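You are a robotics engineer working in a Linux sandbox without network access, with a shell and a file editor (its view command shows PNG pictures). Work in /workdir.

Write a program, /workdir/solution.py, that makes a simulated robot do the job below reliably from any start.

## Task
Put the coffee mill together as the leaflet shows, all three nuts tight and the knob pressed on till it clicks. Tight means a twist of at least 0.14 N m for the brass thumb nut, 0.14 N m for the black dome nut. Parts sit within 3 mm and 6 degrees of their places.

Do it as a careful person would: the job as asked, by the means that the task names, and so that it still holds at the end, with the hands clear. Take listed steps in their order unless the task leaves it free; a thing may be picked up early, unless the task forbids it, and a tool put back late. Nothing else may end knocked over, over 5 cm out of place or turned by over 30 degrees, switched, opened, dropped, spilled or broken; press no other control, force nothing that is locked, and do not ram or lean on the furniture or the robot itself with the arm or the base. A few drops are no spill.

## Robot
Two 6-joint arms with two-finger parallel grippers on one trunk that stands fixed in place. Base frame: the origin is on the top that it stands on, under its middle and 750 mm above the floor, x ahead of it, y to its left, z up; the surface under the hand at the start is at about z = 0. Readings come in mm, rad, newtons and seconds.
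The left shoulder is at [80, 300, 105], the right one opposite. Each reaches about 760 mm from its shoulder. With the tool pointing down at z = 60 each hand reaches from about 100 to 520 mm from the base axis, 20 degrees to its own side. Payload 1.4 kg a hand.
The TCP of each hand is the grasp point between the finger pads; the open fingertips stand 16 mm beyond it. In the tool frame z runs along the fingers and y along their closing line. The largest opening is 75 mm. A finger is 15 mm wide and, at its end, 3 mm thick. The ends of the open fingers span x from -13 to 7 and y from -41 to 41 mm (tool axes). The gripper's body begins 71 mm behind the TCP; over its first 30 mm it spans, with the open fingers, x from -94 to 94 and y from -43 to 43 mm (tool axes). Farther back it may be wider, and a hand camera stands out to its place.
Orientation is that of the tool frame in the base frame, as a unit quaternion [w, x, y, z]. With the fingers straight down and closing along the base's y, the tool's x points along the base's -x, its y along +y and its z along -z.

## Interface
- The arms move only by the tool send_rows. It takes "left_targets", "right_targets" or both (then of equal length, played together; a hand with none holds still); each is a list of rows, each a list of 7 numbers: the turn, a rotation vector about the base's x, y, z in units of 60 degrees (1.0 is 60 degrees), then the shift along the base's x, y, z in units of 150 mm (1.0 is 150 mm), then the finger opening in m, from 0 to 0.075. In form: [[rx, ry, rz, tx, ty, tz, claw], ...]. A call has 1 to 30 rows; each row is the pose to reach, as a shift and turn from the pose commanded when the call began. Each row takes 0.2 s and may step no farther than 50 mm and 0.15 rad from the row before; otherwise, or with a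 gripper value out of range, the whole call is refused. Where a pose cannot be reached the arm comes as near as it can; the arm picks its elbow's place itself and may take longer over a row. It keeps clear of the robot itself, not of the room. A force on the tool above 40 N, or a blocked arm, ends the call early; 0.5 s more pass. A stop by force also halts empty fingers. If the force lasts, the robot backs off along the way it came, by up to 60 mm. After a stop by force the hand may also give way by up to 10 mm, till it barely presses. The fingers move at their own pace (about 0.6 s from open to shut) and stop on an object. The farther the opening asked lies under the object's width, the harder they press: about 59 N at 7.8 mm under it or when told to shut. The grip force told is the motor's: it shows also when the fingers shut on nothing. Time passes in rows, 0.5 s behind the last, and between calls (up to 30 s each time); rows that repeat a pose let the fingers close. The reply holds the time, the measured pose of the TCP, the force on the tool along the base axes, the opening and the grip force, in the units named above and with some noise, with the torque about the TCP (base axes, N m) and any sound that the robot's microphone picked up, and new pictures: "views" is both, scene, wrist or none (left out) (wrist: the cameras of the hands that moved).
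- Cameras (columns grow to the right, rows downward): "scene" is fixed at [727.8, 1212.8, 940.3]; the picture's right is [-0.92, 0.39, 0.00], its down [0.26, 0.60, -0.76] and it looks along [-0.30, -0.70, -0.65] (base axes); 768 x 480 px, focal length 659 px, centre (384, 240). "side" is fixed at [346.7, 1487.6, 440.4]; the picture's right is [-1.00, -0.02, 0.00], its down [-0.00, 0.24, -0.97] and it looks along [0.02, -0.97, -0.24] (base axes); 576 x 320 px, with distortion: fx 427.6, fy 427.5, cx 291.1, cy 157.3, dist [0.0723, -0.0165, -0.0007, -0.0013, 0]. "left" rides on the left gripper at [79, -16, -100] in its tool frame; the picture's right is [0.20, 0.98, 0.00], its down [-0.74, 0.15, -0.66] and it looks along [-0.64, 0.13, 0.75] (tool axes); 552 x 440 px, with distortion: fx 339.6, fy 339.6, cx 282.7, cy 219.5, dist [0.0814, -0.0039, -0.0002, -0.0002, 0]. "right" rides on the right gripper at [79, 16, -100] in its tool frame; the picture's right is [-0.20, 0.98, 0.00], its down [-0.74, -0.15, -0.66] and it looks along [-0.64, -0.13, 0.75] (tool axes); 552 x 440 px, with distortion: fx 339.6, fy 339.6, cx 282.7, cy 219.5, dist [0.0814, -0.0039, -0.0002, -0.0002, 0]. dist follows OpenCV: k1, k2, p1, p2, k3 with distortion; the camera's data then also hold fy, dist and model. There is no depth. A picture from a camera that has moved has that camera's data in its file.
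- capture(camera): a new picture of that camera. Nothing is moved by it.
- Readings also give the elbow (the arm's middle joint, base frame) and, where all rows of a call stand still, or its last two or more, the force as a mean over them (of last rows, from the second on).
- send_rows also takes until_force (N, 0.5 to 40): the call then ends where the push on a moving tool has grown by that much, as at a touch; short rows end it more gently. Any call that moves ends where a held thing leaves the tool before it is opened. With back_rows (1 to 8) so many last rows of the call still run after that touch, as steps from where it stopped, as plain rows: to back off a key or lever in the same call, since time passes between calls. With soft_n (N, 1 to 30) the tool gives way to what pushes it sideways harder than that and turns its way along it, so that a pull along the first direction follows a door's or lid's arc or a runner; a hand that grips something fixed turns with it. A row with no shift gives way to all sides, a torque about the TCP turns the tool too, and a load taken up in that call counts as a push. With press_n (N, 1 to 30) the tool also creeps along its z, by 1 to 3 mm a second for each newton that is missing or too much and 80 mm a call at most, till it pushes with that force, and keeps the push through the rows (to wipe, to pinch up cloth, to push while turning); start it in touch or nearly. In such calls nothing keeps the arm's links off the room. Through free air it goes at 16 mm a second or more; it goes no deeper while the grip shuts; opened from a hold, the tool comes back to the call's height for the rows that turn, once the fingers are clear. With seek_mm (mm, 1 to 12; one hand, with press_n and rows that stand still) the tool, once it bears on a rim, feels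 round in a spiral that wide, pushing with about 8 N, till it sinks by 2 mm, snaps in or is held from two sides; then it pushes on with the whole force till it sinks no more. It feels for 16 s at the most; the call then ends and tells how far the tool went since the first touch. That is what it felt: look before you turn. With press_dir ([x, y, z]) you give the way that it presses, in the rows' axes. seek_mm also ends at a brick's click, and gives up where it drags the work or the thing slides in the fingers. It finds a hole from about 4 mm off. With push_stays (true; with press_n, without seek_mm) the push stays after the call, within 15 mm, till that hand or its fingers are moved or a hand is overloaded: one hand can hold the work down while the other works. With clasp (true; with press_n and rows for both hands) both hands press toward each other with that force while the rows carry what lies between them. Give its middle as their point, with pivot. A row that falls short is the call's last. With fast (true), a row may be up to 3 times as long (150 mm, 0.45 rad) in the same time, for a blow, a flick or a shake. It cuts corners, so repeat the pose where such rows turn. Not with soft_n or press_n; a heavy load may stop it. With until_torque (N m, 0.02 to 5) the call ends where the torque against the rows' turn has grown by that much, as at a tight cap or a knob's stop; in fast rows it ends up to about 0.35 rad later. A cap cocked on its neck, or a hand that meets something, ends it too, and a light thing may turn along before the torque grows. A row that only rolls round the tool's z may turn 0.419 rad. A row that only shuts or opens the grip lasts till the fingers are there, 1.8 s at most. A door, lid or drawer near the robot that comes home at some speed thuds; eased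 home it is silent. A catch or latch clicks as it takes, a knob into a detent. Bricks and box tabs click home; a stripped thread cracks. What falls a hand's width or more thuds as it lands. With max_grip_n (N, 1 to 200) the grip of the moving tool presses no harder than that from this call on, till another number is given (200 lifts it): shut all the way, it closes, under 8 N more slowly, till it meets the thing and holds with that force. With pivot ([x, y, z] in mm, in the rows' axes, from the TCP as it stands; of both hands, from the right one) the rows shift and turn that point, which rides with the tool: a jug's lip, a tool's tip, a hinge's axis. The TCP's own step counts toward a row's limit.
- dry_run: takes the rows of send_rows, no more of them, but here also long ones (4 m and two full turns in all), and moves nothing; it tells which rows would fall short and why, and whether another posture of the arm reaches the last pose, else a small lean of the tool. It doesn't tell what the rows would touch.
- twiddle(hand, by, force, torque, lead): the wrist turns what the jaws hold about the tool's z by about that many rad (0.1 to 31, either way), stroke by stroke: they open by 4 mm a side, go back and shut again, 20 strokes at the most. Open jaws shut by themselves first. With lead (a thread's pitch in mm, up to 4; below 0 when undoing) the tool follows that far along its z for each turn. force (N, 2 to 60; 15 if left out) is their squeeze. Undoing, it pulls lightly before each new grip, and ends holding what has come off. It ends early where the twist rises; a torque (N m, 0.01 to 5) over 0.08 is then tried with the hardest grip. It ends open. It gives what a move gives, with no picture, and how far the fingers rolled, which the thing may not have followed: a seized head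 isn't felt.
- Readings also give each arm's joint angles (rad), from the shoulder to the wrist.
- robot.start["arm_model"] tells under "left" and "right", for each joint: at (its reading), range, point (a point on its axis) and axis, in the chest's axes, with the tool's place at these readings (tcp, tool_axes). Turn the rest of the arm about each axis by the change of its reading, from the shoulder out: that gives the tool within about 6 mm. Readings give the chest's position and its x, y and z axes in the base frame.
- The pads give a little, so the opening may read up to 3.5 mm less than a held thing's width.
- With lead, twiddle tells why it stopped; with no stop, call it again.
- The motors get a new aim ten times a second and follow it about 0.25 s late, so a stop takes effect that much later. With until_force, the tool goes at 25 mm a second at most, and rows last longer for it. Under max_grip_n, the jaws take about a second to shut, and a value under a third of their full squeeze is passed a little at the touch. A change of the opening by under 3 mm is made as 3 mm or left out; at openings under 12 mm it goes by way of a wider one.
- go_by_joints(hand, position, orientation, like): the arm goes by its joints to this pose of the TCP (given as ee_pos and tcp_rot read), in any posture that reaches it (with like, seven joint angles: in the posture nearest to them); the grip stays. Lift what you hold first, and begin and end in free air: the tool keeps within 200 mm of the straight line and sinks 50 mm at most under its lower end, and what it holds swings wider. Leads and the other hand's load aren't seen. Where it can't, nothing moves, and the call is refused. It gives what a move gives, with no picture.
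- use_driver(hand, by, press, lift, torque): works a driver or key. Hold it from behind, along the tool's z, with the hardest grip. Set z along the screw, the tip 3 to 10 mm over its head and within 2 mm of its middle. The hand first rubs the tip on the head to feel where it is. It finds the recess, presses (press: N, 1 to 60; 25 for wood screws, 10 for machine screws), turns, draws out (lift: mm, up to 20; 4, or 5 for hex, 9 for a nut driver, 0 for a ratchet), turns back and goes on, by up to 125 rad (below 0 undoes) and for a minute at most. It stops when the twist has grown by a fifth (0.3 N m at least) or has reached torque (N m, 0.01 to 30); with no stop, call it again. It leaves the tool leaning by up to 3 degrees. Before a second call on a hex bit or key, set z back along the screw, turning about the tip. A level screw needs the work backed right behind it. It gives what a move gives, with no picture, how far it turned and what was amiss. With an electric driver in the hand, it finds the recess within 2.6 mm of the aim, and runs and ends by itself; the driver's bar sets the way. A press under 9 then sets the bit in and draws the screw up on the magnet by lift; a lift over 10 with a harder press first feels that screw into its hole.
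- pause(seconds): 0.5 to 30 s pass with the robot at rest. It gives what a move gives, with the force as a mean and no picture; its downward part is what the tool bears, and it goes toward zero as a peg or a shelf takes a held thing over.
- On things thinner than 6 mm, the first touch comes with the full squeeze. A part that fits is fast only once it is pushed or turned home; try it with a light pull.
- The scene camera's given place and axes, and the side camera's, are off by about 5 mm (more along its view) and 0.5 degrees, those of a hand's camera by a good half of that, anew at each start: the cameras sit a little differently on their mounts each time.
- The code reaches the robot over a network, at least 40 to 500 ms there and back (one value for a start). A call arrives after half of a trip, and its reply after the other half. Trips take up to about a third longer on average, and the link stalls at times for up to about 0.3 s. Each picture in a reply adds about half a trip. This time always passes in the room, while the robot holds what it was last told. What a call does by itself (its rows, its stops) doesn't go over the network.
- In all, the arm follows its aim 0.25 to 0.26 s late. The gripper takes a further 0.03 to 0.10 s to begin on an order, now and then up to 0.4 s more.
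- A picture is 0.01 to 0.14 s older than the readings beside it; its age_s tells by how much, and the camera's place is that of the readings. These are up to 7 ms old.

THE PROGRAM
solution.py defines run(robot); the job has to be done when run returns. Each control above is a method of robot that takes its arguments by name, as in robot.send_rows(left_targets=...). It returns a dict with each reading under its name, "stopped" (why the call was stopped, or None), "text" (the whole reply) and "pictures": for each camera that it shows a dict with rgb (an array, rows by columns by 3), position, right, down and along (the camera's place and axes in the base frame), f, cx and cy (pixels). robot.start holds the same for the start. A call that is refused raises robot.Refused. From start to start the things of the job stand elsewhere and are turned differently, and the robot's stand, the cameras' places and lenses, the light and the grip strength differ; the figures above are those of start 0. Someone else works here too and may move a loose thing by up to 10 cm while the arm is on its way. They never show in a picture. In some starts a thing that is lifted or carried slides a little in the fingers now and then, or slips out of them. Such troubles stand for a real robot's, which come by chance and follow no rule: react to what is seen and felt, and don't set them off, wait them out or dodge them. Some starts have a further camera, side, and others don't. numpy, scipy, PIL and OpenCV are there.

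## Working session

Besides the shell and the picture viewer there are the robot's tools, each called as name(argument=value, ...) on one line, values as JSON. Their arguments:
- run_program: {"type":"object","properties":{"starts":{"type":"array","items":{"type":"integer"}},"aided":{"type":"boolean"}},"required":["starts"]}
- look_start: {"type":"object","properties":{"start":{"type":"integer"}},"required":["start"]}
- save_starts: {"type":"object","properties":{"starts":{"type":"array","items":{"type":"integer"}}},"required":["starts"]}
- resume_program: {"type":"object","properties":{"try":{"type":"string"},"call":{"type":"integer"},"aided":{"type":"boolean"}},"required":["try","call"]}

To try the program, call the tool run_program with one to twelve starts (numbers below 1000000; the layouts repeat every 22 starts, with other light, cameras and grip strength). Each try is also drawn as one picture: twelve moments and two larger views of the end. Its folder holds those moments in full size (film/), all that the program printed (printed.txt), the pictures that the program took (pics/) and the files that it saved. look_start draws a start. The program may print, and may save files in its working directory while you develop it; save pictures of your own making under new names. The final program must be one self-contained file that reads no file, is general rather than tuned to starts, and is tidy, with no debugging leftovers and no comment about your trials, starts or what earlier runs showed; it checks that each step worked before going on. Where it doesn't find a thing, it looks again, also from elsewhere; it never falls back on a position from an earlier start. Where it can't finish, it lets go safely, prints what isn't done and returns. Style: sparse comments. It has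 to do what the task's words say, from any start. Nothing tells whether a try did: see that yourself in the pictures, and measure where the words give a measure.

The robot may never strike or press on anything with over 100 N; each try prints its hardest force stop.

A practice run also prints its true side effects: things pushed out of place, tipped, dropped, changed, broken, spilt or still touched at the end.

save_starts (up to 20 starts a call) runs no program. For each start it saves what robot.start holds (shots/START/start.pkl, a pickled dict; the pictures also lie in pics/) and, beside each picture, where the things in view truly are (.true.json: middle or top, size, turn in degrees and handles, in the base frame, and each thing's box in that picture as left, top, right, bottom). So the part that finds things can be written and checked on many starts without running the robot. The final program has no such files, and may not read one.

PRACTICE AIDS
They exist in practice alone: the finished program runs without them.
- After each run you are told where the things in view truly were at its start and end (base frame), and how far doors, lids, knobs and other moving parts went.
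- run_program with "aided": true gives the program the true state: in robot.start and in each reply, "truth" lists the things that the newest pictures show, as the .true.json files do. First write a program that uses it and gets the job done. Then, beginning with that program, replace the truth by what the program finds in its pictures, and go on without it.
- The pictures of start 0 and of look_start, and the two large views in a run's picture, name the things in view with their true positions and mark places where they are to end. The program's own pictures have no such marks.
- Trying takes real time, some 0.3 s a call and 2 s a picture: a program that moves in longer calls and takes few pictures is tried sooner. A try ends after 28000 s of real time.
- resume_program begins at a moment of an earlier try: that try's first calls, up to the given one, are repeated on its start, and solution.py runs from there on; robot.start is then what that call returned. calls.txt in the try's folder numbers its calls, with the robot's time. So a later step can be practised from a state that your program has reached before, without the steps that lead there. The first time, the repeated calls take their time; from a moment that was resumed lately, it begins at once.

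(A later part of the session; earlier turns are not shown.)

```bash
cd /workdir; ls runs | grep 030; for s in 266 273 276; do echo == $s; ls runs/030_start$s; cat runs/030_start$s/printed.txt | tail; tail -8 runs/030_start$s/log.txt | cut -c1-220; tail -3 runs/030_start$s/calls.txt | cut -c1-200; done; free -m; nproc
```

```text
030_start264
030_start266
030_start267
030_start269
030_start270
030_start272
030_start273
030_start276
030_start278
030_start281
030_start283
030_start285
== 266
calls.txt
film
film.png
log.txt
o
pics
printed.txt
solution.py
start.pkl
  note ('easel', 'worth 0.71', array([634.,  96., 131.]), 'yaw -131 tilt 0', None)
  note ('drawer', 'worth 0.73', array([255., 463.,  21.]), 'yaw -19 tilt 0', (array([ -3., -10.,  -0.]), -17.0, 0))
   see#9 drawer s0.72 p1.00 inn [15.2 20.7  9.   0.7 -0.2  2.3] 
  note ('lid', 'worth 0.66', array([176., -56.,   7.]), 'yaw -0 tilt 0', (array([ 3., -7., -0.]), 123.0, 0))
   see#9 lid s0.61 p1.00 inn [ 2.8  1.5 -5.5  0.2  0.1 -2.1] 
11 42.9 s capture
12 52.6 s send_rows
13 52.8 s capture
== 273
calls.txt
film
film.png
log.txt
o
pics
printed.txt
solution.py
start.pkl
  note ('drawer', 'worth 0.70', array([416., 374.,  21.]), 'yaw -166 tilt 0', (array([11., -2., -0.]), -166.0, 0))
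   see#9 drawer s0.76 p1.00 inn [-1.8 -7.1  1.3 -0.   0.1  0. ] 
  note ('hopper', 'worth 0.68', array([534., 556.,  23.]), 'yaw 97 tilt 0', (array([14.,  2., -0.]), 97.0, 0))
   see#9 hopper s0.68 p1.00 inn [ 6.6 -3.6 -4.   0.1  0.1 -0.3] 
   see#15 body s0.65 p0.43 inn [ 3.7 -0.2  2.3 -0.8 -1.2  1. ] 
  note ('lid', 'worth 0.73', array([ 135., -113.,    7.]), 'yaw -6 tilt 0', (array([12.,  0., -0.]), -47.0, 0))
   see#9 lid s0.85 p0.85 inn [-1.2 -2.2  1.4 -0.   0.   0.5] 
   see#18 body s0.82 p0.73 inn [-2.4  1.6  2.3  0.8  1.4 -0.3] 
16 150.3 s send_rows
17 152.1 s send_rows
18 152.4 s capture
== 276
calls.txt
film
film.png
log.txt
o
pics
printed.txt
solution.py
start.pkl
  note ('easel', 'worth 1.11', array([545., 273., 131.]), 'yaw -80 tilt 0', None)
  note ('body', 'worth 0.57', array([252., 418.,  47.]), 'yaw -26 tilt 0', (array([  7., -21.,  -0.]), -119.0, 0))
   see#9 body s0.65 p1.00 inn [-7.6 13.6 -6.6  0.6 -0.  -1.6] 
  note ('drawer', 'worth 0.61', array([283., 737.,  21.]), 'yaw -66 tilt 0', (array([12., -0., -0.]), -67.0, 0))
   see#9 drawer s0.79 p1.00 inn [ 3.8 -7.7  3.4 -0.  -0.  -0.5] 
10 34.4 s send_rows
11 34.6 s capture
12 49.6 s send_rows
               total        used        free      shared  buff/cache   available
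Mem:            3984         355        3593          13         260        3629
Swap:              0           0           0
2
```

```bash
cd /workdir && for s in 266 273 276 270 283 272 267 269 285 264; do echo == $s; ls -la --time-style=full-iso runs/030_start$s | cut -c23-100 | tail -n +4 | head -12; done 2>&1 | head -120; dmesg 2>/dev/null | tail -5; cat /sys/fs/cgroup/memory.max /sys/fs/cgroup/memory.peak /sys/fs/cgroup/memory.events 2>/dev/null
```

```text
== 266
ent     245 1970-01-01 00:00:00.000000000 +0000 calls.txt
ent    4096 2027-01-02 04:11:16.813597391 +0000 film
ent 1429506 1970-01-01 00:00:00.000000000 +0000 film.png
ent     435 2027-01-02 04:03:39.773578113 +0000 log.txt
ent    4096 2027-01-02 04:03:52.313578642 +0000 o
ent    4096 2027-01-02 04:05:58.725583974 +0000 pics
ent       0 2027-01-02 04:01:18.384317758 +0000 printed.txt
ent  149357 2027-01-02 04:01:17.989365636 +0000 solution.py
ent 3123299 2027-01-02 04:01:19.137572182 +0000 start.pkl
== 273
ent     345 1970-01-01 00:00:00.000000000 +0000 calls.txt
ent    4096 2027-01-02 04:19:07.057617225 +0000 film
ent 1447329 1970-01-01 00:00:00.000000000 +0000 film.png
ent     985 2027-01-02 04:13:37.153603310 +0000 log.txt
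ent    4096 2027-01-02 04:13:37.133603309 +0000 o
ent    4096 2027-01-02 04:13:34.409603194 +0000 pics
ent       0 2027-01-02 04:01:20.577572242 +0000 printed.txt
ent  149357 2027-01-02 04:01:20.161333859 +0000 solution.py
ent 3123424 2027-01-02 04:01:21.581814125 +0000 start.pkl
== 276
ent     227 1970-01-01 00:00:00.000000000 +0000 calls.txt
ent    4096 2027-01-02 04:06:04.069584200 +0000 film
ent 1417618 1970-01-01 00:00:00.000000000 +0000 film.png
ent     438 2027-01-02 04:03:33.473577848 +0000 log.txt
ent    4096 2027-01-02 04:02:32.345575269 +0000 o
ent    4096 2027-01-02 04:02:51.861782059 +0000 pics
ent       0 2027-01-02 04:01:20.701299745 +0000 printed.txt
ent  149357 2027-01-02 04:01:20.310342336 +0000 solution.py
ent 3123549 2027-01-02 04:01:21.450606811 +0000 start.pkl
== 270
ent    4096 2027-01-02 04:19:54.549619228 +0000 .link
ent    1276 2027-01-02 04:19:55.021619248 +0000 log.txt
ent    4096 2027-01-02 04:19:55.017619248 +0000 o
ent    4096 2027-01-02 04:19:54.541619228 +0000 pics
ent       0 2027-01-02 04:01:21.149146606 +0000 printed.txt
ent  149357 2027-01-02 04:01:20.815123207 +0000 solution.py
ent 3123549 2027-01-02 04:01:22.261572313 +0000 start.pkl
== 283
ent    4096 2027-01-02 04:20:19.701620289 +0000 .link
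ent    1047 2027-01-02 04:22:40.121626211 +0000 log.txt
ent    4096 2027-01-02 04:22:39.305626177 +0000 o
ent    4096 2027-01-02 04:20:18.993620259 +0000 pics
ent       0 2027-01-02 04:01:46.389573331 +0000 printed.txt
ent  149357 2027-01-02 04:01:45.993388056 +0000 solution.py
ent 3123301 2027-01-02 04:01:48.645573426 +0000 start.pkl
== 272
ent    4096 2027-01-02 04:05:59.889584023 +0000 .link
ent     437 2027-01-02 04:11:37.173598249 +0000 log.txt
ent    4096 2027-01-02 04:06:00.141584034 +0000 o
ent    4096 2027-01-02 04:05:59.881584023 +0000 pics
ent       0 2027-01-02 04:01:53.645573637 +0000 printed.txt
ent  149357 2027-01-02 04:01:53.283476120 +0000 solution.py
ent 3123419 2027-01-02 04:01:55.481573715 +0000 start.pkl
== 267
ent    4096 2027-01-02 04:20:22.809620420 +0000 .link
ent     923 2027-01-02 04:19:35.481618424 +0000 log.txt
ent    4096 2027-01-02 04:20:36.081620980 +0000 o
ent    4096 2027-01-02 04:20:22.445620404 +0000 pics
ent       0 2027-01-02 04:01:38.473572997 +0000 printed.txt
ent  149357 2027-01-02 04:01:38.096578128 +0000 solution.py
ent 3123302 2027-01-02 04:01:41.821573138 +0000 start.pkl
== 269
ent    4096 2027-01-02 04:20:19.701620289 +0000 .link
ent    1345 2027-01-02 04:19:36.413618463 +0000 log.txt
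ent    4096 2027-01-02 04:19:01.137616975 +0000 o
ent    4096 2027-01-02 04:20:19.001620259 +0000 pics
ent       0 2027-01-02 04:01:37.941572975 +0000 printed.txt
ent  149357 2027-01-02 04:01:37.532141954 +0000 solution.py
ent 3123423 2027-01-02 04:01:41.282916477 +0000 start.pkl
== 285
ent    4096 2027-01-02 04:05:58.736599072 +0000 .link
ent     441 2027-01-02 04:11:36.241598210 +0000 log.txt
ent    4096 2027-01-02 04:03:30.329577715 +0000 o
ent    4096 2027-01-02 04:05:58.733583975 +0000 pics
ent       0 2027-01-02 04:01:53.789573643 +0000 printed.txt
ent  149357 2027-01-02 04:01:53.425639372 +0000 solution.py
ent 3123423 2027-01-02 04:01:55.509573716 +0000 start.pkl
== 264
ent  126557 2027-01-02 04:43:49.128744252 +0000 arm.pkl
ent    5401 1970-01-01 00:00:00.000000000 +0000 calls.txt
ent  594960 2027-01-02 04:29:30.041643501 +0000 ck_body.pkl
ent  595119 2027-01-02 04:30:57.648376966 +0000 ck_drawer.pkl
ent  595176 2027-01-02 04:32:35.785624559 +0000 ck_ring.pkl
ent  595176 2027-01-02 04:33:37.983525697 +0000 ck_spindle.pkl
ent  594956 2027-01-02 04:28:44.617030165 +0000 ck_survey.pkl
ent    4096 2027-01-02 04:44:15.429680845 +0000 film
ent 1523769 1970-01-01 00:00:00.000000000 +0000 film.png
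ent   15697 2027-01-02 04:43:49.128744252 +0000 log.txt
ent    4096 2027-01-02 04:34:39.281656544 +0000 o
ent    4096 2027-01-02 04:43:14.133678260 +0000 pics
```

```bash
cd /workdir && cat src/70_search.py; cat dev/O.py; ps aux --sort=-rss | head -5 | cut -c1-200
```

```text
# ---------------------------------------------------------------- finding things

GLARE = (-0.09, 0.03, 0.35)
TINTS = {  # how much greener, warmer and brighter than the table round it a thing looks
    "body": [(-0.08, 0.05, -0.15), (-0.07, 0.2, -0.55)],
    "drawer": [(-0.03, 0.48, 0.05), (-0.05, 0.35, -0.5)], "hopper": [(-0.11, 0.8, -0.7), (-0.09, 0.5, -0.4)],
    "lid": [(-0.08, 0.7, -0.3), (-0.06, 0.45, 0.2), GLARE], "block": [(-0.03, 0.36, 0.22)],
    "spindle": [(-0.04, 0.05, -0.3), GLARE], "crank": [(-0.08, 0, 0), GLARE], "ring": [(-0.05, 0, -0.2), GLARE],
    "wheel": [(-0.08, 0.02, -0.25)], "knob": [(-0.11, 0.34, -0.52)], "dome": [(-0.07, 0, -0.5)],
    "nut": [(0.09, 0.55, -0.15), (0, 0.3, 0.3), GLARE]}
TINT_SPREAD = vec(0.025, 0.13, 0.25)
GREEN = 2.0
DRAWINGS = [(-162, 217), (-40, 42), (115, 48)]
BLANKS = [(-175, 258), (-100, 258), (-110, 170), (-105, 45), (25, 45), (-90, 75), (60, 45), (185, 25), (180, 80)]


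class View:
    """A picture of a hand's camera or the scene camera, with where the robot was when it was taken."""

    def __init__(self, world, pic, arm=None):
        self.world, self.pic, self.arm, then = world, pic, arm, arm and arm.camera()
        self.source = (lambda: then) if arm else world.scene.value
        self.rigid = world.hands(self.camera, arm)
        r, g, b = np.moveaxis(pic.tone, 2, 0)
        self.tints = (np.dstack([g - (r + b) / 2, r - b, (r + g + b) / 3]) / TINT_SPREAD).astype(np.float32)
        self.robot = np.zeros(pic.size[::-1], np.uint8)
        columns = [(*a.base[:2, 3], z, 42) for a in world.arms for z in (0, 50, 100)]
        columns += [(0, 0, z, MAST) for z in (0, 40)] + [(*p, 25) for p in np.linspace(*MAST_LINE, 20)]
        for plate in (rounded(38, 103, 5) + a.base[:2, 3] - (5, 0) for a in world.arms):
            self.cover(self.robot, apply(inv(self.camera), np.c_[plate, np.zeros(len(plate))]))
        for *p, radius in np.vstack([columns] + [outer_balls(a, a.q, a.width) for a in world.arms if a is not arm]):
            C = apply(inv(self.camera), p)
            if C[2] > 1.5 * radius:
                cv2.circle(self.robot, pic.project(C).astype(int).tolist(), int(radius * pic.focal[0] / C[2]), 1, -1)

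    @property
    def camera(self):
        return self.source().T

    def screens(self, thing):
        return self.rigid + [(t.solid, inv(self.camera) @ t.T, 1.0) for t in self.world.things.values()
                             if t.known and not t.on(thing)]

    def cover(self, mask, P):
        if np.any(P[:, 2] > 25):
            cv2.fillConvexPoly(mask, cv2.convexHull(self.pic.project(P[P[:, 2] > 25]).astype(np.int32)), 1)

    def bare(self, thing):
        """Which pixels show neither the robot nor anything known."""
        taken = self.robot.copy()
        for solid, T, _ in self.screens(thing):
            self.cover(taken, apply(T, solid.shell))
        return 1 - cv2.dilate(taken, np.ones((3, 3)))

    def spots(self, thing, bare, centre, reach, count):
        """Places within reach of a centre where the table has a patch of a thing's size and tint."""
        solid = thing.solid
        size = min(solid.hi[:2] - solid.lo[:2]) / 2
        fine = math.ceil(size / 12)
        n = math.ceil((reach + 2.5 * size) / (size / 4))
        ticks = (np.arange(-n * fine, n * fine) + 0.5) * size / 4 / fine
        level = np.full((len(ticks),) * 2, min(solid.middle[2] * 1.2, 1.3 * size))
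        P = np.dstack([*np.meshgrid(centre[0] + ticks, centre[1] + ticks), level])
        C = apply(inv(self.camera), P)
        uv = self.pic.project(C)
        valid = self.pic.within(uv) & (C[..., 2] > 50) & (self.pic.sample(bare, uv) > 0)
        if valid.sum() < 10:
            return []
        patch = self.pic.sample(self.tints, uv)
        green = np.percentile(patch[valid, 0], 75)
        patch[~valid] = np.median(patch[valid & (np.abs(patch[..., 0] - green) <= 1)], 0)
        patch, P = (cv2.resize(a, (2 * n, 2 * n), interpolation=cv2.INTER_AREA) for a in (patch, P))
        table = cv2.medianBlur(np.clip(patch * 8 + (128, 128, 0), 0, 255).astype(np.uint8), 21) / 8 - (16, 16, 0)
        change = cv2.GaussianBlur(patch - table, (0, 0), 2)
        scores = []
        for tint in TINTS[thing.kind] / TINT_SPREAD:
            along = change @ unit(tint)
            aside = np.linalg.norm(change - along[..., None] * unit(tint), axis=2)
            scores.append(np.tanh(along / norm(tint)) - 0.5 * aside / norm(tint))
        score = np.max(scores, 0) - 0.2 * np.maximum(0.6 * green - table[..., 0], 0)
        score[np.linalg.norm(P[..., :2] - centre[:2], axis=2) > reach] = -1
        return [P[int(v) + n, int(u) + n, :2] for value, (u, v) in peaks(score, count, 4) if value > 0.1]

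    def boards(self, easel, centre, reach, count):
        """The best fits of the leaflet: not green, with its dark drawings and with the table before it."""
        pic, back, ticks, starts = self.pic, inv(self.camera), np.arange(-reach, reach + 1, 10), []
        bare = self.bare(easel)
        grid = np.array([(centre[0] + x, centre[1] + y, 0) for x in ticks for y in ticks if math.hypot(x, y) < reach])
        probes = np.vstack([apply(BOARD, np.c_[DRAWINGS + BLANKS, np.zeros(12)]), [(x, -120, 0) for x in (-150, 0, 150)]])
        tints = np.where(bare[..., None] > 0, cv2.blur(self.tints, (7, 7)), np.nan).astype(np.float32)
        P, along, maps = easel.solid.P[::4], easel.solid.T[::4], pic.edge_maps(3)
        for R in map(rz, np.arange(90) * 4 * DEG):
            at = grid[unit(grid - self.world.left.base[:3, 3] * (1, 1, 0)) @ R[:, 1] > 0.5]
            if not len(at):
                continue
            uv = pic.project(apply(back, at[:, None] + probes @ R.T))
            green, _, light = np.where(pic.within(uv), np.moveaxis(pic.sample(tints, uv), 2, 0), np.nan)
            green = np.nan_to_num(np.tanh(green - GREEN))
            darker = np.nan_to_num(np.tanh(light[:, 3:12].reshape(-1, 3, 3) - light[:, :3, None] - 0.5)).mean((1, 2))
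            look = darker + np.minimum(green[:, 12:].mean(1), 0.3) - np.maximum(green[:, 3:12].mean(1), -0.3)
            at, look = at[look > 0.4], look[look > 0.4]
            uv, ahead = (pic.project(apply(back, at[:, None] + Q @ R.T)) for Q in (P, P + along))
            bins = np.round(np.arctan2(*(ahead - uv)[..., ::-1].transpose(2, 0, 1)) * 12 / PI + 6).astype(int) % 12
            u, v = np.clip(uv.round().astype(int), 0, np.subtract(pic.size, 1)).transpose(2, 0, 1)
            score = np.mean(np.where(pic.within(uv) & (bare[v, u] > 0), maps[bins, v, u], 0.15), 1) + 0.3 * look
            starts += [(score[k], look[k], back @ pose(at[k], R)) for k in np.argsort(-score)[:2]]
        fits = []
        for _, look, T in sorted(starts, key=lambda s: -s[0])[:count]:
            fits.append(self.refine(easel, T, self.screens(easel), 4))
            fits[-1].worth += 0.5 * (look - 1.2)
        return sorted(fits, key=lambda f: -f.worth)

    def refine(self, thing, T, screens, width):
        A, solid = adjoint(inv(T)), thing.solid
        cov = A @ self.world.belief.spread(self.source()) @ A.T + solid.sliding(self.camera @ T, 30, 10)
        cov += spread(0.5, 0.5)
        fit = Fit(self.pic, solid, T, T, cov, screens, (width, 2.5, 1.5, 1.0))
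        odd = surprise(cov, twist(T, fit.T), *fit.blunted()) if fit.shown else 0
        fit.place = self.camera @ fit.T
        fit.worth = fit.score / solid.crisp ** 0.5 - 0.07 * math.log1p(odd / 6) - 0.2 * max(0.8 - fit.part, 0)
        return fit

    def flaw(self, thing, T, bare):
        """How badly the colours inside and round an outline suit a thing that lies on the table."""
        pic, solid = self.pic, thing.solid
        uv = pic.project(apply(T, solid.hull))
        pad = 7 + 0.05 * np.ptp(uv, axis=0).max()
        uv = np.stack(np.meshgrid(*np.linspace(uv.min(0) - pad, uv.max(0) + pad, 30).T), -1).reshape(-1, 2)
        uv = uv[pic.within(uv) & (pic.sample(bare, uv) > 0)]
        far = norm(apply(T, solid.middle))
        P, eye, pixel = apply(inv(T), pic.rays(uv) * (far + 2 * solid.radius)), inv(T)[:3, 3], far / pic.focal[0]
        inside, around = solid.hides(P, eye), solid.hides(P, eye, pad * pixel) & ~solid.hides(P, eye, 2.5 * pixel)
        if inside.sum() < 5 or around.sum() < 5:
            return 1.0
        inside, around = pic.sample(self.tints, uv[inside]), pic.sample(self.tints, uv[around])
        table = np.median(around, 0)
        miss = np.linalg.norm(np.median(inside, 0) - table - TINTS[thing.kind] / TINT_SPREAD, axis=1).min()
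        mixed = np.mean((np.abs(around[:, 0] - table[0]) > 1.4) | (around[:, 1] > table[1] + 2))
        return 0.1 * max(miss - 1.3, 0) + 0.4 * mixed + 0.15 * max(GREEN - table[0], 0)

    def examine(self, thing, spot, bare, attitudes, slide=0.6):
        """The best fit of a thing that lies in one of the attitudes near a spot of the table, or None."""
        pic, solid, camera, starts = self.pic, thing.solid, self.camera, []
        back = inv(camera)
        middle = apply(back, (*spot, solid.middle[2]))
        pixels = solid.radius * pic.focal[0] / norm(middle)
        screens = [s for s in self.screens(thing) if overlaps(solid, pose(middle - solid.middle), *s[:2])]
        for R in attitudes:
            T = back @ solid.resting(*spot, R)
            line = Outline(pic, solid, T, screens, 120 if slide > 0.2 else 300)
            score = line.slide(T, int(4 + slide * pixels), min(5, 1 + int(slide * pixels / 18)))
            for value, shift in peaks(score, 2) if line.shown > 0.4 * line.whole else ():
                ray = camera[:3, :3] @ pic.rays(pic.project(apply(T, solid.middle)) + shift)
                drop = apply(camera @ T, solid.middle)[2] - camera[2, 3]
                starts.append((value, back @ solid.resting(*(camera[:3, 3] + ray * drop / ray[2])[:2], R)))
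        starts = sorted(starts, key=lambda s: -s[0])[:min(6, 1 + len(attitudes))]
        fits = [self.refine(thing, T, screens, 2 + pixels / 25) for _, T in starts]
        fits = [fit for fit in fits if fit.part > 0.4]
        for fit in fits:
            tipped = thing.hint is not None and abs(tilt_of(fit.place) - tilt_of(thing.T)) > 25 * DEG
            fit.worth -= self.flaw(thing, fit.T, bare) + 0.08 * tipped
            fit.spot = apply(fit.place, solid.middle)
        return best_of(fits)

    def sightings(self, thing, centre, reach, count):
        """The best fit at each of the likeliest spots, best first. Only what has been lost may have tipped over."""
        bare, solid = self.bare(thing), thing.solid
        stances = solid.stances[:1 if thing.hint is None else None]
        fits = (best_of(self.examine(thing, spot, bare, solid.attitudes(stance)) for stance in stances)
                for spot in self.spots(thing, bare, centre, reach, count))
        return sorted(filter(None, fits), key=lambda f: -f.worth)

    def closely(self, thing, spot, reach):
        """Sightings near a spot, each tried again in all its turns."""
        bare, solid = self.bare(thing), thing.solid
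        fits = self.sightings(thing, spot, reach, 3) + [self.examine(thing, spot[:2], bare, solid.attitudes(solid.stances[0]))]
        found = []
        for fit in sorted(filter(None, fits), key=lambda f: -f.worth):
            if fit.worth > 0 and all(norm(fit.spot - other.spot) > 0.6 * solid.radius for other in found):
                attitudes = solid.attitudes(solid.level(fit.place))
                found.append(best_of([fit, self.examine(thing, fit.spot[:2], bare, attitudes, 0.15)]))
        return found


def best_of(fits):
    return max(filter(None, fits), key=lambda f: f.worth, default=None)

from S import *
os.makedirs('/tmp/off',exist_ok=True);os.chdir('/tmp/off')
exec(open('/workdir/dev/H.py').read())
P_=print
class Fake:
    Refused=Exception
    def __init__(s,start): s.start=start
    def dry_run(s,**k): return {'text':''}
def off(path):
    path='/workdir/runs/'+path
    st=pickle.load(open(os.path.dirname(path)+'/start.pkl','rb'));return restore(Fake(st),path)
USER       PID %CPU %MEM    VSZ   RSS TTY      STAT START   TIME COMMAND
root         1  0.3  0.3  67504 14912 ?        S<Ll Jan01   2:12 /process_api --firecracker-init --addr 0.0.0.0:2024 --max-ws-buffer-size 32768 --block-local-connections --log-vsock-port 5002 --contro
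agent     1643  0.0  0.1   7112  4224 ?        R    04:45   0:00 ps aux --sort=-rss
agent      450  0.0  0.0   6160  3668 ?        Ss   Jan01   0:00 bash /dev/fd/3
```

```bash
cd /workdir && cat src/30_vision.py; sed -n 1,200p src/20_solids.py
```

```text
# ---------------------------------------------------------------- pictures

class Picture:
    def __init__(self, data):
        self.rgb = np.ascontiguousarray(data["rgb"])
        self.size = self.rgb.shape[1::-1]
        self.focal = vec(data["f"], data.get("fy", data["f"]))
        self.centre = vec(data["cx"], data["cy"])
        self.dist = np.array(data.get("dist", np.zeros(5)), float)
        u, _, v = np.linalg.svd(np.array([data["right"], data["down"], data["along"]], float).T)
        self.given = pose(data["position"], u @ v)
        self.tone = cv2.GaussianBlur(np.log(self.rgb.astype(np.float32) + 24), (0, 0), 0.6)
        self.maps = {}

    def project(self, P):
        x = P[..., :2] / np.maximum(P[..., 2:], 1.0)
        r2 = np.minimum(np.sum(x * x, -1, keepdims=True), 2.0)
        return x * (1 + r2 * (self.dist[0] + r2 * self.dist[1])) * self.focal + self.centre

    def rays(self, uv):
        x = y = (np.asarray(uv, float) - self.centre) / self.focal
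        for _ in range(4):
            r2 = np.sum(x * x, -1, keepdims=True)
            x = y / (1 + r2 * (self.dist[0] + r2 * self.dist[1]))
        return unit(np.concatenate([x, np.ones_like(x[..., :1])], -1))

    def within(self, uv, margin=3):
        return np.all((uv > margin) & (uv < np.array(self.size) - 1 - margin), -1)

    def sample(self, image, uv):
        grid = uv.reshape(len(uv), -1, 2).astype(np.float32)
        out = cv2.remap(image, grid, None, cv2.INTER_LINEAR, borderMode=cv2.BORDER_REPLICATE)
        return out.reshape(uv.shape[:-1] + image.shape[2:])

    def edge_maps(self, slack):
        """For each of 12 directions, how near each pixel is to an edge of that direction."""
        if 0 not in self.maps:
            gx, gy = (cv2.Sobel(self.tone, -1, i, 1 - i, scale=1 / 8) for i in (1, 0))
            xx, yy, xy = (cv2.GaussianBlur((a * b).mean(2), (0, 0), 0.6) for a, b in ((gx, gx), (gy, gy), (gx, gy)))
            power, angle = np.hypot(xx - yy, 2 * xy), 0.5 * np.arctan2(2 * xy, xx - yy)
            crest = np.minimum(power / (cv2.dilate(power, np.ones((3, 3))) + 1e-9), 1)
            strength = power / (power + FAINT ** 2) * crest
            self.maps[0] = [(strength * np.exp(-(wrap(angle - k * PI / 12, PI) / 0.27) ** 2)).astype(np.float32)
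                            for k in range(12)]
        if slack not in self.maps:
            disc = cv2.getStructuringElement(cv2.MORPH_ELLIPSE, (2 * slack + 1,) * 2)
            near = np.array([cv2.GaussianBlur(cv2.dilate(m, disc), (0, 0), 0.4 + 0.5 * slack) for m in self.maps[0]])
            self.maps[slack] = near - 0.8 * near.mean(0)
        return self.maps[slack]


FAINT = 0.018


class Outline:
    """The visible edge points of a solid that lies at pose T in a picture's camera axes."""

    def __init__(self, pic, solid, T, screens=(), most=500):
        k, rim = solid.outline(inv(T)[:3, 3])
        self.pic, self.P, self.T = pic, solid.P[k], solid.T[k]
        uv, _, scale = self.place(T)
        weight = solid.length[k] * scale * np.where(rim, 1.0, 0.6)
        self.whole = weight.sum()
        C = apply(T, self.P)
        keep = np.flatnonzero(pic.within(uv) & (C[:, 2] > 20) & (scale > 0.15 * pic.focal[0] / C[:, 2]))
        for other, at, grow in screens:
            back = inv(at)
            keep = keep[~other.hides(apply(back, C[keep]), back[:3, 3], grow)]
        skip = max(1, -(-len(keep) // most))
        keep = keep[::skip]
        self.index, self.P, self.T, self.weight = k[keep], self.P[keep], self.T[keep], weight[keep] * skip
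        self.shown = self.weight.sum()

    def place(self, T):
        C = apply(T, self.P)
        uv = self.pic.project(C)
        along = (self.pic.project(C + 0.1 * self.T @ T[:3, :3].T) - uv) * 10
        return uv, unit(along)[:, ::-1] * [1, -1], np.linalg.norm(along, axis=1)

    def slide(self, T, reach, slack):
        """How well the outline meets edges for every shift of up to `reach` pixels."""
        uv, normal, _ = self.place(T)
        maps = self.pic.edge_maps(slack)
        bins = np.round(np.arctan2(normal[:, 1], normal[:, 0]) * 12 / PI).astype(int) % 12
        n, (w, h) = 2 * reach + 1, self.pic.size
        score = np.zeros((n, n), np.float32)
        for (u, v), b, weight in zip(np.round(uv).astype(int) - reach, bins, self.weight):
            u0, v0, u1, v1 = max(u, 0), max(v, 0), min(u + n, w), min(v + n, h)
            if u1 > u0 and v1 > v0:
                score[v0 - v:v1 - v, u0 - u:u1 - u] += maps[b, v0:v1, u0:u1] * np.float32(weight)
        return score / max(self.shown, 1e-6)

    def edges_near(self, uv, normal, reach):
        """Offsets and strengths of the edges that cross each point's normal."""
        s = np.arange(-reach - 1, reach + 1.01, 0.5)
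        side = normal[:, ::-1] * [1, -1]
        lines = [self.pic.sample(self.pic.tone, (uv + side * t)[:, None] + normal[:, None] * s[:, None])
                 for t in (-1.5, 0, 1.5)]
        line = sum(lines) / 3
        g = np.sqrt(np.mean((line[:, 2:] - line[:, :-2]) ** 2, 2))
        askew = np.sqrt(np.mean((lines[2] - lines[0]) ** 2, 2))[:, 2:-2] / 3
        a, b, c = g[:, :-2], g[:, 1:-1], g[:, 2:]
        peak = (b >= a) & (b > c)
        offset = s[2:-2] + 0.25 * (a - c) / np.minimum(a - 2 * b + c, -1e-9) * peak
        return offset, peak * b ** 2 / (b ** 2 + FAINT ** 2) * np.exp(-(askew / (0.45 * b + 0.004)) ** 2)

    def equations(self, T, width):
        """Jacobian, offsets and weights of the points against their best edges."""
        uv, normal, _ = self.place(T)
        offset, strength = self.edges_near(uv, normal, math.ceil(2.5 * width))
        liking = strength * np.exp(-0.5 * (offset / width) ** 2)
        best = liking.argmax(1)[:, None]
        offset, liking = (np.take_along_axis(a, best, 1)[:, 0] for a in (offset, liking))
        C = apply(T, self.P)
        g = np.stack([np.sum((self.pic.project(C + 0.05 * a) - uv) * normal, 1) * 20 for a in T[:3, :3].T], 1)
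        return np.hstack([g, np.cross(self.P, g)]), offset, liking


class Fit:
    """A solid's pose in camera axes, refined on the edges from a start pose under a prior."""

    def __init__(self, pic, solid, start, prior, cov, screens=(), widths=(4, 2.5, 1.5, 1.0)):
        self.solid, self.focal = solid, pic.focal[0]
        self.T, self.score, self.shown, self.part, self.info = start, 0.0, 0.0, 0.0, np.zeros((6, 6))
        self.surprise = 0.0
        stiff = np.linalg.inv(cov)
        for n, width in enumerate(widths):
            if n % 2 == 0:
                self.outline = line = Outline(pic, solid, self.T, screens)
                if len(line.P) < 6:
                    return
            for _ in range(3):
                J, offset, liking = line.equations(self.T, width)
                w = line.weight * liking / (liking + 0.15) / (12 * (0.4 * width) ** 2)
                self.info, pull = J.T @ (J * w[:, None]), J.T @ (w * offset)
                d = np.linalg.solve(self.info + stiff, pull + stiff @ twist(self.T, prior))
                self.T, self.pull = step(self.T, d), pull - self.info @ d
        self.score = float(line.weight @ liking / line.shown)
        self.shown, self.part = line.shown, min(1.0, line.shown / line.whole)
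        d = twist(prior, self.T)
        self.surprise = float(d @ stiff @ d)

    def blunted(self):
        """The fit's information and pull, allowing for the flaws of model and lens."""
        centre, shape = self.outline.P.mean(0), np.cov(self.outline.P.T)
        middle = apply(self.T, centre)
        far, ray, rough = norm(middle), self.T[:3, :3].T @ unit(middle), self.solid.rough
        sizes, axes = np.linalg.eigh(np.trace(shape) * np.eye(3) - shape)
        sizes = 2 * np.sqrt(np.abs(sizes)) + 1
        flaws = 0.002 + (0.15 + 0.2 * far / self.focal) / sizes * np.sqrt(sizes[1] / sizes) + rough / 4 * DEG
        cov = spread(0.08 + 0.25 * far / self.focal + rough, 0)
        cov[:3, :3] += np.outer(ray, ray) * (far * flaws[1]) ** 2
        cov[3:, 3:] = axes * flaws ** 2 @ axes.T
        cov = about(centre, cov)
        cov[5, 5] += 1e3 * (self.solid.turns == 0)
        soften = np.linalg.inv(np.eye(6) + self.info @ cov)
        info = soften @ self.info
        return (info + info.T) / 2, soften @ self.pull


def peaks(score, count, apart=3):
    top = score >= cv2.dilate(score, np.ones((2 * apart + 1,) * 2))
    v, u = np.nonzero(top)
    order = np.argsort(-score[v, u])[:count]
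    return [(score[v[i], u[i]], vec(u[i], v[i]) - len(score) // 2) for i in order]




def locate(pic, solid, T, cov, screens, rng):
    """The best fit of a solid that is expected at T, with this covariance; None where it is out of sight."""
    middle = apply(T, solid.middle)
    if middle[2] < 20:
        return None
    screens = [(other, at, grow) for other, at, grow in screens if overlaps(solid, T, other, at)]
    line = Outline(pic, solid, T, screens, 200)
    if len(line.P) < 8 or line.shown < 0.12 * line.whole:
        return None
    P = line.P[::max(1, len(line.P) // 20)]
    uv = pic.project(apply(T, P))
    J = np.stack([(pic.project(apply(step(T, 1e-3 * a), P)) - uv) * 1e3 for a in np.eye(6)], 2)
    H = J.mean(0)
    S = H @ cov @ H.T + np.eye(2)
    gain = cov @ H.T @ np.linalg.inv(S)
    rest = cov - gain @ H @ cov
    blur = math.sqrt(np.einsum("nij,jk,nik->", J, rest, J) / len(P))
    reach = min(70, math.ceil(3 * math.sqrt(np.linalg.eigvalsh(S)[1])))
    values, axes = np.linalg.eigh(rest)
    starts = []
    for k in range(min(24, 1 + int(max(blur - 2, 0) ** 2))):
        d = axes @ (np.sqrt(np.maximum(values, 0)) * rng.normal(size=6)) * (k > 0)
        line = Outline(pic, solid, step(T, d), screens, 150) if k else line
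        for score, shift in peaks(line.slide(step(T, d), reach, 1 if blur < 1.5 else 2), 3):
            starts.append((score - 0.006 * shift @ np.linalg.solve(S, shift), step(T, d + gain @ shift)))
    starts.sort(key=lambda s: -s[0])
    starts = [T] + [start for score, start in starts[:4] if score > 0.7 * starts[0][0]]
    widths = (4, 2.5, 1.5, 1.0) if blur > 1.5 else (2.5, 1.5, 1.2, 1.0)
    fits = [f for f in (Fit(pic, solid, start, T, cov, screens, widths) for start in starts) if f.shown]
    return max(fits, key=lambda f: f.score - 0.004 * f.surprise, default=None)


def overlaps(solid, T, other, at):
    a, b = apply(T, solid.middle), apply(at, other.middle)
    if norm(b) - other.radius > norm(a) + solid.radius:
        return False
    span = sum(math.asin(min(1, r / norm(c))) if r < norm(c) else PI for r, c in ((solid.radius, a), (other.radius, b)))
    return math.acos(min(1, max(-1, unit(a) @ unit(b)))) < span


# ---------------------------------------------------------------- solids

def polygon_distance(poly, Q):
    d2, inside = np.full(len(Q), np.inf), np.zeros(len(Q), bool)
    for a, b in zip(poly, np.roll(poly, -1, 0)):
        e, w = b - a, Q - a
        t = np.clip(w @ e / (e @ e + 1e-12), 0, 1)
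        d2 = np.minimum(d2, (w[:, 0] - t * e[0]) ** 2 + (w[:, 1] - t * e[1]) ** 2)
        if e[1]:
            inside ^= ((a[1] > Q[:, 1]) != (b[1] > Q[:, 1])) & (w[:, 0] < w[:, 1] * e[0] / e[1])
    return np.sqrt(d2) * np.where(inside, -1, 1)


def circle(r, n=24, x=0.0, y=0.0, phase=0.0):
    a = phase + np.arange(n) * 2 * PI / n
    return np.stack([x + r * np.cos(a), y + r * np.sin(a)], 1)


def rounded(hx, hy, r, n=4):
    return np.array([(sx * (hx - r) + r * math.cos(a), sy * (hy - r) + r * math.sin(a))
                     for k, (sx, sy) in enumerate([(1, 1), (-1, 1), (-1, -1), (1, -1)])
                     for a in np.linspace(k * PI / 2, (k + 1) * PI / 2, n + 1)])


class Piece:
    """A stack of rings: a prism or a turned form, added to a solid or cut from it."""

    def __init__(self, rings, distance, cut, frame):
        self.rings, self.local_distance, self.cut = rings, distance, cut
        self.frame = np.eye(4) if frame is None else frame

    def distance(self, P):
        return self.local_distance(apply(inv(self.frame), P))

    def edges(self):
        """Rows of: start, end and the normals of the two faces that meet there."""
        A = self.rings
        B = np.roll(A, -1, 1)
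        N = unit(np.cross(B[:-1] - A[1:], B[1:] - A[:-1]))
        cap = np.broadcast_to(UP, (1,) + N.shape[1:])
        around = np.stack([A, B, np.concatenate([-cap, N]), np.concatenate([N, cap])], 2)
        along = np.stack([A[:-1], A[1:], np.roll(N, 1, 1), N], 2)
        E = np.concatenate([around.reshape(-1, 4, 3), along.reshape(-1, 4, 3)]) @ self.frame[:3, :3].T
        E[:, :2] += self.frame[:3, 3]
        return E


def prism(poly, z0, z1, cut=False, frame=None):
    poly = np.asarray(poly, float)

    def distance(P):
        a, b = polygon_distance(poly, P[:, :2]), np.maximum(z0 - P[:, 2], P[:, 2] - z1)
        return np.minimum(np.maximum(a, b), 0) + np.hypot(np.maximum(a, 0), np.maximum(b, 0))
    return Piece(np.array([np.c_[poly, np.full(len(poly), z)] for z in (z0, z1)]), distance, cut, frame)


def box(x0, x1, y0, y1, z0, z1, cut=False, frame=None):
    return prism([(x0, y0), (x1, y0), (x1, y1), (x0, y1)], z0, z1, cut, frame)


def lathe(profile, cut=False, frame=None, n=40):
    profile = np.asarray(profile, float)
    section = np.vstack([profile, profile[::-1] * [-1, 1]])
    rings = np.array([np.c_[circle(r, n), np.full(n, z)] for r, z in profile])
    return Piece(rings, lambda P: polygon_distance(section, np.c_[np.hypot(P[:, 0], P[:, 1]), P[:, 2]]), cut, frame)


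def loft(sections, cut=False, frame=None):
    """Rectangles (x0, x1, y0, y1, z), joined in the order of their z."""
    rings = np.array([[(x0, y0, z), (x1, y0, z), (x1, y1, z), (x0, y1, z)] for x0, x1, y0, y1, z in sections], float)
    x0, x1, y0, y1, z = np.array(sections, float).T
    front, side = (np.vstack([np.c_[b, z], np.c_[a, z][::-1]]) for a, b in ((x0, x1), (y0, y1)))
    return Piece(rings, lambda P: np.maximum(polygon_distance(front, P[:, ::2]), polygon_distance(side, P[:, 1:])),
                 cut, frame)


def rod(r, z0, z1, cut=False, frame=None, n=24):
    return lathe([(r, z0), (r, z1)], cut, frame, n)


class Solid:
    """Pieces combined in order, with points along its edges and a table of distances to it."""

    def __init__(self, pieces, spacing=1.2, cell=1.0, turns=1, crisp=1.0, tilts=(0,), rough=0.0):
        self.pieces, self.cell, self.turns, self.crisp, self.rough = pieces, cell, turns, crisp, rough
        self.stances = [ry(tilt * DEG) for tilt in tilts]
        corners = np.vstack([apply(p.frame, p.rings.reshape(-1, 3)) for p in pieces if not p.cut])
        self.lo, self.hi = corners.min(0), corners.max(0)
        self.middle = (self.lo + self.hi) / 2
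        self.radius = np.linalg.norm(corners - self.middle, axis=1).max()
        self.hull = corners[ConvexHull(corners).vertices]
        E = np.vstack([p.edges() for p in pieces])
        length = np.linalg.norm(E[:, 1] - E[:, 0], axis=1)
        count = np.ceil(length / spacing).astype(int)
        row = np.repeat(np.arange(len(E)), count)
        t = np.concatenate([(np.arange(n) + 0.5) / n for n in count if n])
        P = E[row, 0] + (E[row, 1] - E[row, 0]) * t[:, None]
        T, N1, N2 = unit(E[row, 1] - E[row, 0]), E[row, 2], E[row, 3]
        a, b = self.facing(P, T, N1), self.facing(P, T, N2)
        keep, N1, N2 = a * b != 0, N1 * a[:, None], N2 * b[:, None]
        self.source = row[keep], t[keep]
        self.P, self.T, self.N1, self.N2 = P[keep], T[keep], N1[keep], N2[keep]
        self.length = (length / np.maximum(count, 1))[row[keep]]
        self.sharp = np.sum(self.N1 * self.N2, 1) < math.cos(38 * DEG)
        self.shell, self.table = np.vstack([self.hull, self.P[::10]]), None

    def attitudes(self, stance):
        """All the ways it can lie in a stance, 10 degrees apart."""
        span = 360 if abs(stance[2, 2]) < 0.99 else 360 // (self.turns or 36)
        return [rz(yaw * DEG) @ stance for yaw in range(0, span, 10)]

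    def level(self, T):
        """The way of lying on the table that comes nearest to a pose."""
        stance = max(self.stances, key=lambda R: R[2, 2] * T[2, 2] + norm(R[2, :2]) * norm(T[2, :2]))
        return rz(bearing(T[:3, 2]) if abs(stance[2, 2]) < 0.99 else bearing(T[:3, 1]) - PI / 2) @ stance

    def resting(self, x, y, R):
        """The pose in which it lies on the table with its middle over (x, y)."""
        return pose((*(vec(x, y) - R[:2] @ self.middle), -(self.hull @ R[2]).min()), R)

    def sliding(self, T, mm, deg):
        """The covariance for having slid and turned on the table."""
        A = adjoint(inv(T) @ pose(apply(T, self.middle)))
        return A @ spread((mm, mm, 0.1), (0.1, 0.1, deg)) @ A.T

    def keep_edges(self, keep):
        self.P, self.T, self.N1, self.N2, self.length, self.sharp = (
            a[keep] for a in (self.P, self.T, self.N1, self.N2, self.length, self.sharp))

    def exact(self, P):
        d = np.full(len(P), np.inf)
        for p in self.pieces:
            d = np.maximum(d, -p.distance(P)) if p.cut else np.minimum(d, p.distance(P))
        return d

    def facing(self, P, T, N):
        """+1 or -1 where a face with normal N or -N ends at the edge point, else 0."""
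        S = np.cross(T, N)
        return np.sign(sum(k * (self.exact(P + 0.6 * s * S - 0.2 * k * N) < 0) for s in (1, -1) for k in (1, -1)))

    def distance(self, P):
        if self.table is None:
            self.origin = self.lo - 6
            axes = [np.arange(a, b + 6 + self.cell, self.cell) for a, b in zip(self.origin, self.hi)]
            grid = np.stack(np.meshgrid(*axes, indexing="ij"), -1)
            self.table = self.exact(grid.reshape(-1, 3)).reshape(grid.shape[:3]).astype(np.float32)
        at = (P - self.origin) / self.cell
        near = np.clip(at, 0, np.array(self.table.shape) - 1)
        d = ndimage.map_coordinates(self.table, near.T, order=1)
        return np.where(d > 0, np.hypot(d, np.linalg.norm(at - near, axis=1) * self.cell), d)

    def hides(self, P, eye, grow=-0.3):
        """Which of the points P are hidden from the eye by this solid (all in its own axes)."""
        way = eye - P
        far = np.linalg.norm(way, axis=1)
        way = way / far[:, None]
        with np.errstate(divide="ignore", invalid="ignore"):
            a, b = (self.lo - 1 - max(grow, 0) - P) / way, (self.hi + 1 + max(grow, 0) - P) / way
        s = np.maximum(np.minimum(a, b).max(1), 0.0)
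        end = np.minimum(np.maximum(a, b).min(1), far)
        hidden, live = np.zeros(len(P), bool), np.flatnonzero(s < end)
        while len(live):
            d = self.distance(P[live] + way[live] * s[live, None]) - grow
            hidden[live[d < 0]] = True
            s[live] += np.maximum(d, self.cell * 0.8)
            live = live[(d >= 0) & (s[live] < end[live])]
        return hidden

    def outline(self, eye):
        """Indices of the edge points that show from the eye, and whether each bounds a face."""
        way = unit(eye - self.P)
        a, b = np.sum(way * self.N1, 1), np.sum(way * self.N2, 1)
        rim = (a > 0) != (b > 0)
        k = np.flatnonzero(rim | (self.sharp & (a > 0) & (b > 0)))
        k = k[~self.hides(self.P[k], eye)]
        return k, rim[k]
```

```bash
cd /workdir && cat dev/S.py dev/V.py | head -80; head -20 src/10_geom.py; cat dev/build.py
```

```text
import glob as _g,pickle,time,sys,os
for _f in sorted(_g.glob('/workdir/src/*.py')): exec(compile(open(_f).read(),_f,'exec'))
np.set_printoptions(precision=2,suppress=True,linewidth=200)
from mont import mont
def draw(pic,items,zoom=2,crop=None,gamma=.7,flip=True,label=None):
    im=(255*(pic.rgb[:,:,::-1]/255.)**gamma).astype('uint8');pts=[]
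    for solid,T,*scr in items:
        o=Outline(pic,solid,T,scr[0] if scr else (),most=2000);pts.append(o.place(T)[0])
    P=np.vstack(pts) if pts else np.zeros((0,2))
    if crop is None: crop=(0,0,*pic.size)
    elif isinstance(crop,int):
        if not len(P): return np.zeros((50,50,3),'uint8')
        lo=np.maximum(P.min(0)-crop,0).astype(int);hi=(P.max(0)+crop).astype(int);crop=(*lo,*hi)
    im=im[crop[1]:crop[3],crop[0]:crop[2]]
    if zoom>20: zoom=zoom/max(im.shape[:2])
    im=cv2.resize(im,None,fx=zoom,fy=zoom,interpolation=cv2.INTER_CUBIC)
    for k,p in enumerate(pts):
        for u,v in (p-crop[:2]+.5)*zoom-.5: cv2.circle(im,(int(round(u)),int(round(v))),0,[(0,0,255),(0,255,0),(255,0,255),(0,255,255),(255,255,0)][k%5],-1)
    im=im[::-1,::-1].copy() if flip else im
    if label: cv2.putText(im,str(label),(3,14),0,.5,(0,255,255),1)
    return im
def rectify(pic,T,o,a,b,ra,rb,s=4,grid=10,gamma=.7):
    A,B=np.meshgrid(np.arange(ra[0],ra[1],1/s),np.arange(rb[1],rb[0],-1/s))
    uv=pic.project(apply(T,vec(*o)+A[...,None]*vec(*a)+B[...,None]*vec(*b))).astype(np.float32)
    im=cv2.remap((255*(pic.rgb[:,:,::-1]/255.)**gamma).astype('uint8'),uv,None,cv2.INTER_CUBIC)
    for x in range(int(np.ceil(ra[0]/grid))*grid,int(ra[1]),grid):
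        for y in range(int(np.ceil(rb[0]/grid))*grid,int(rb[1])+1,grid):
            cv2.drawMarker(im,(int((x-ra[0])*s),int((rb[1]-y)*s)),(0,0,255) if x and y else (0,255,0),0,3)
        if x%(2*grid)==0: cv2.putText(im,str(x),(int((x-ra[0])*s)-8,im.shape[0]-3),0,.33,(0,255,255))
    for y in range(int(np.ceil(rb[0]/grid))*grid,int(rb[1])+1,grid): cv2.putText(im,str(y),(0,int((rb[1]-y)*s)+3),0,.33,(0,255,255))
    return im
def coarse(pic,solid,T,cov,screens=(),reach=45,n=4,rolls=(0,)):
    c=apply(T,solid.middle);uv=pic.project(c);c0=[]
    for a in rolls:
        T1=turned(T,unit(c)*a,c);o=Outline(pic,solid,T1,screens,200)
        for s,d in peaks(o.slide(T1,reach,2),n):
            c0.append((s,turned(T1,np.cross(unit(c),pic.rays(uv+d)),np.zeros(3))))
    c0.sort(key=lambda x:-x[0])
    return max((Fit(pic,solid,T1,T1,cov,screens) for s,T1 in c0[:n]),key=lambda f:f.score)
def boot(pic,solid,T,screens=(),n=30,mm=9,deg=3,seed=0,reach=60):
    rng=np.random.default_rng(seed);c=apply(T,solid.middle);uv=pic.project(c);c0=[]
    for k in range(n):
        T1=turned(T,rng.normal(size=3)*deg*DEG*(k>0),c);T1=shifted(T1,unit(c)*rng.normal()*mm*(k>0));o=Outline(pic,solid,T1,screens,200)
        if len(o.P)<6: continue
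        for s,d in peaks(o.slide(T1,reach,3),2):
            c0.append((s,turned(T1,np.cross(unit(c),pic.rays(uv+d)),np.zeros(3))))
    c0.sort(key=lambda x:-x[0])
    return max((Fit(pic,solid,T1,T1,spread(8,5),screens,(6,4,2.5,1.5,1)) for s,T1 in c0[:6]),key=lambda f:f.score)
def dims_fit(make,D,free,views,cov,iters=4,widths=None,sd=2.):
    """views: dicts with pic,T,prior,screens. Refines D[free] and the poses together."""
    for it in range(iters):
        width=widths[it] if widths else max(1,3*.6**it)
        sol=make(D);E0=np.vstack([p.edges() for p in sol.pieces_for(D)]) if hasattr(sol,'pieces_for') else np.vstack([p.edges() for p in sol.pieces])
        row,t=sol.source;pts=lambda E:E[row,0]+(E[row,1]-E[row,0])*t[:,None]
        dP=np.stack([(pts(np.vstack([p.edges() for p in make({**D,k:D[k]+.01},True)]))-pts(E0))/.01 for k in free],2)
        n=len(free);Hh=np.eye(n)/sd**2;b=np.zeros(n);keep=[]
        for v in views:
            c=v.get('cov',cov);f=Fit(v['pic'],sol,v['T'],v['prior'],c,v.get('screens',()),(width*1.5,width));v['T']=f.T;v['score']=f.score;v['fit']=f
            if f.shown==0: continue
            o=f.outline;J,off,lk=o.equations(f.T,width);w=o.weight*lk/(lk+.15)/(12*(.4*width)**2)
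            K=np.einsum('ij,ijk->ik',J[:,:3],dP[o.index]);st=np.linalg.inv(c)
            A=np.linalg.inv(J.T@(J*w[:,None])+st);Bm=J.T@(K*w[:,None]);g=J.T@(w*off)+st@twist(f.T,v['prior'])
            Hh+=K.T@(K*w[:,None])-Bm.T@A@Bm;b+=K.T@(w*off)-Bm.T@A@g
        d=np.linalg.solve(Hh,b);s=np.sqrt(np.diag(np.linalg.inv(Hh)))
        for k,x in zip(free,d): D[k]+=x
    print(' '.join('%s=%.2f(%.2f)'%(k,D[k],x) for k,x in zip(free,s)));print('scores',np.array([v['score'] for v in views]))
    return make(D)
from O import *
import json,re,layouts
def pictures(run):
    """yield call number, camera name, Picture, arms' q"""
    d='/workdir/runs/'+run
    calls=[int(l.split()[0]) for l in open(d+'/calls.txt') if 'capture' in l]
    files=sorted(f for f in os.listdir(d+'/pics') if f.endswith('.png') and not f.startswith('000'))
    files.sort(key=lambda f:int(f.split('_')[0]))
    A=pickle.load(open(d+'/arm.pkl','rb'))
    for n,f in zip(calls,files):
        j=json.load(open(d+'/pics/'+f[:-3]+'json'));j['rgb']=cv2.imread(d+'/pics/'+f)[:,:,::-1]
        qs={a[1]:a[5] for a in A if a[0]<=n}
        yield n,f.split('_')[1][:-4],Picture(j),qs
"""Assemble the coffee mill: find the parts by their outlines, then fit them in the leaflet's order."""
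import itertools
import math

import cv2
import numpy as np
from scipy import ndimage
from scipy.optimize import least_squares
from scipy.spatial import ConvexHull
from scipy.spatial.distance import cdist
from scipy.spatial.transform import Rotation

# ---------------------------------------------------------------- geometry (mm, rad)

PI = math.pi
DEG = PI / 180
UP = np.array([0.0, 0.0, 1.0])


def vec(*v):
import glob,sys
def source(extra=''):
    return ''.join(open(f).read() for f in sorted(glob.glob('/workdir/src/*.py')))+extra
if __name__=='__main__':
    open('/workdir/solution.py','w').write(source(''.join(open(f).read() for f in sys.argv[1:])))
```

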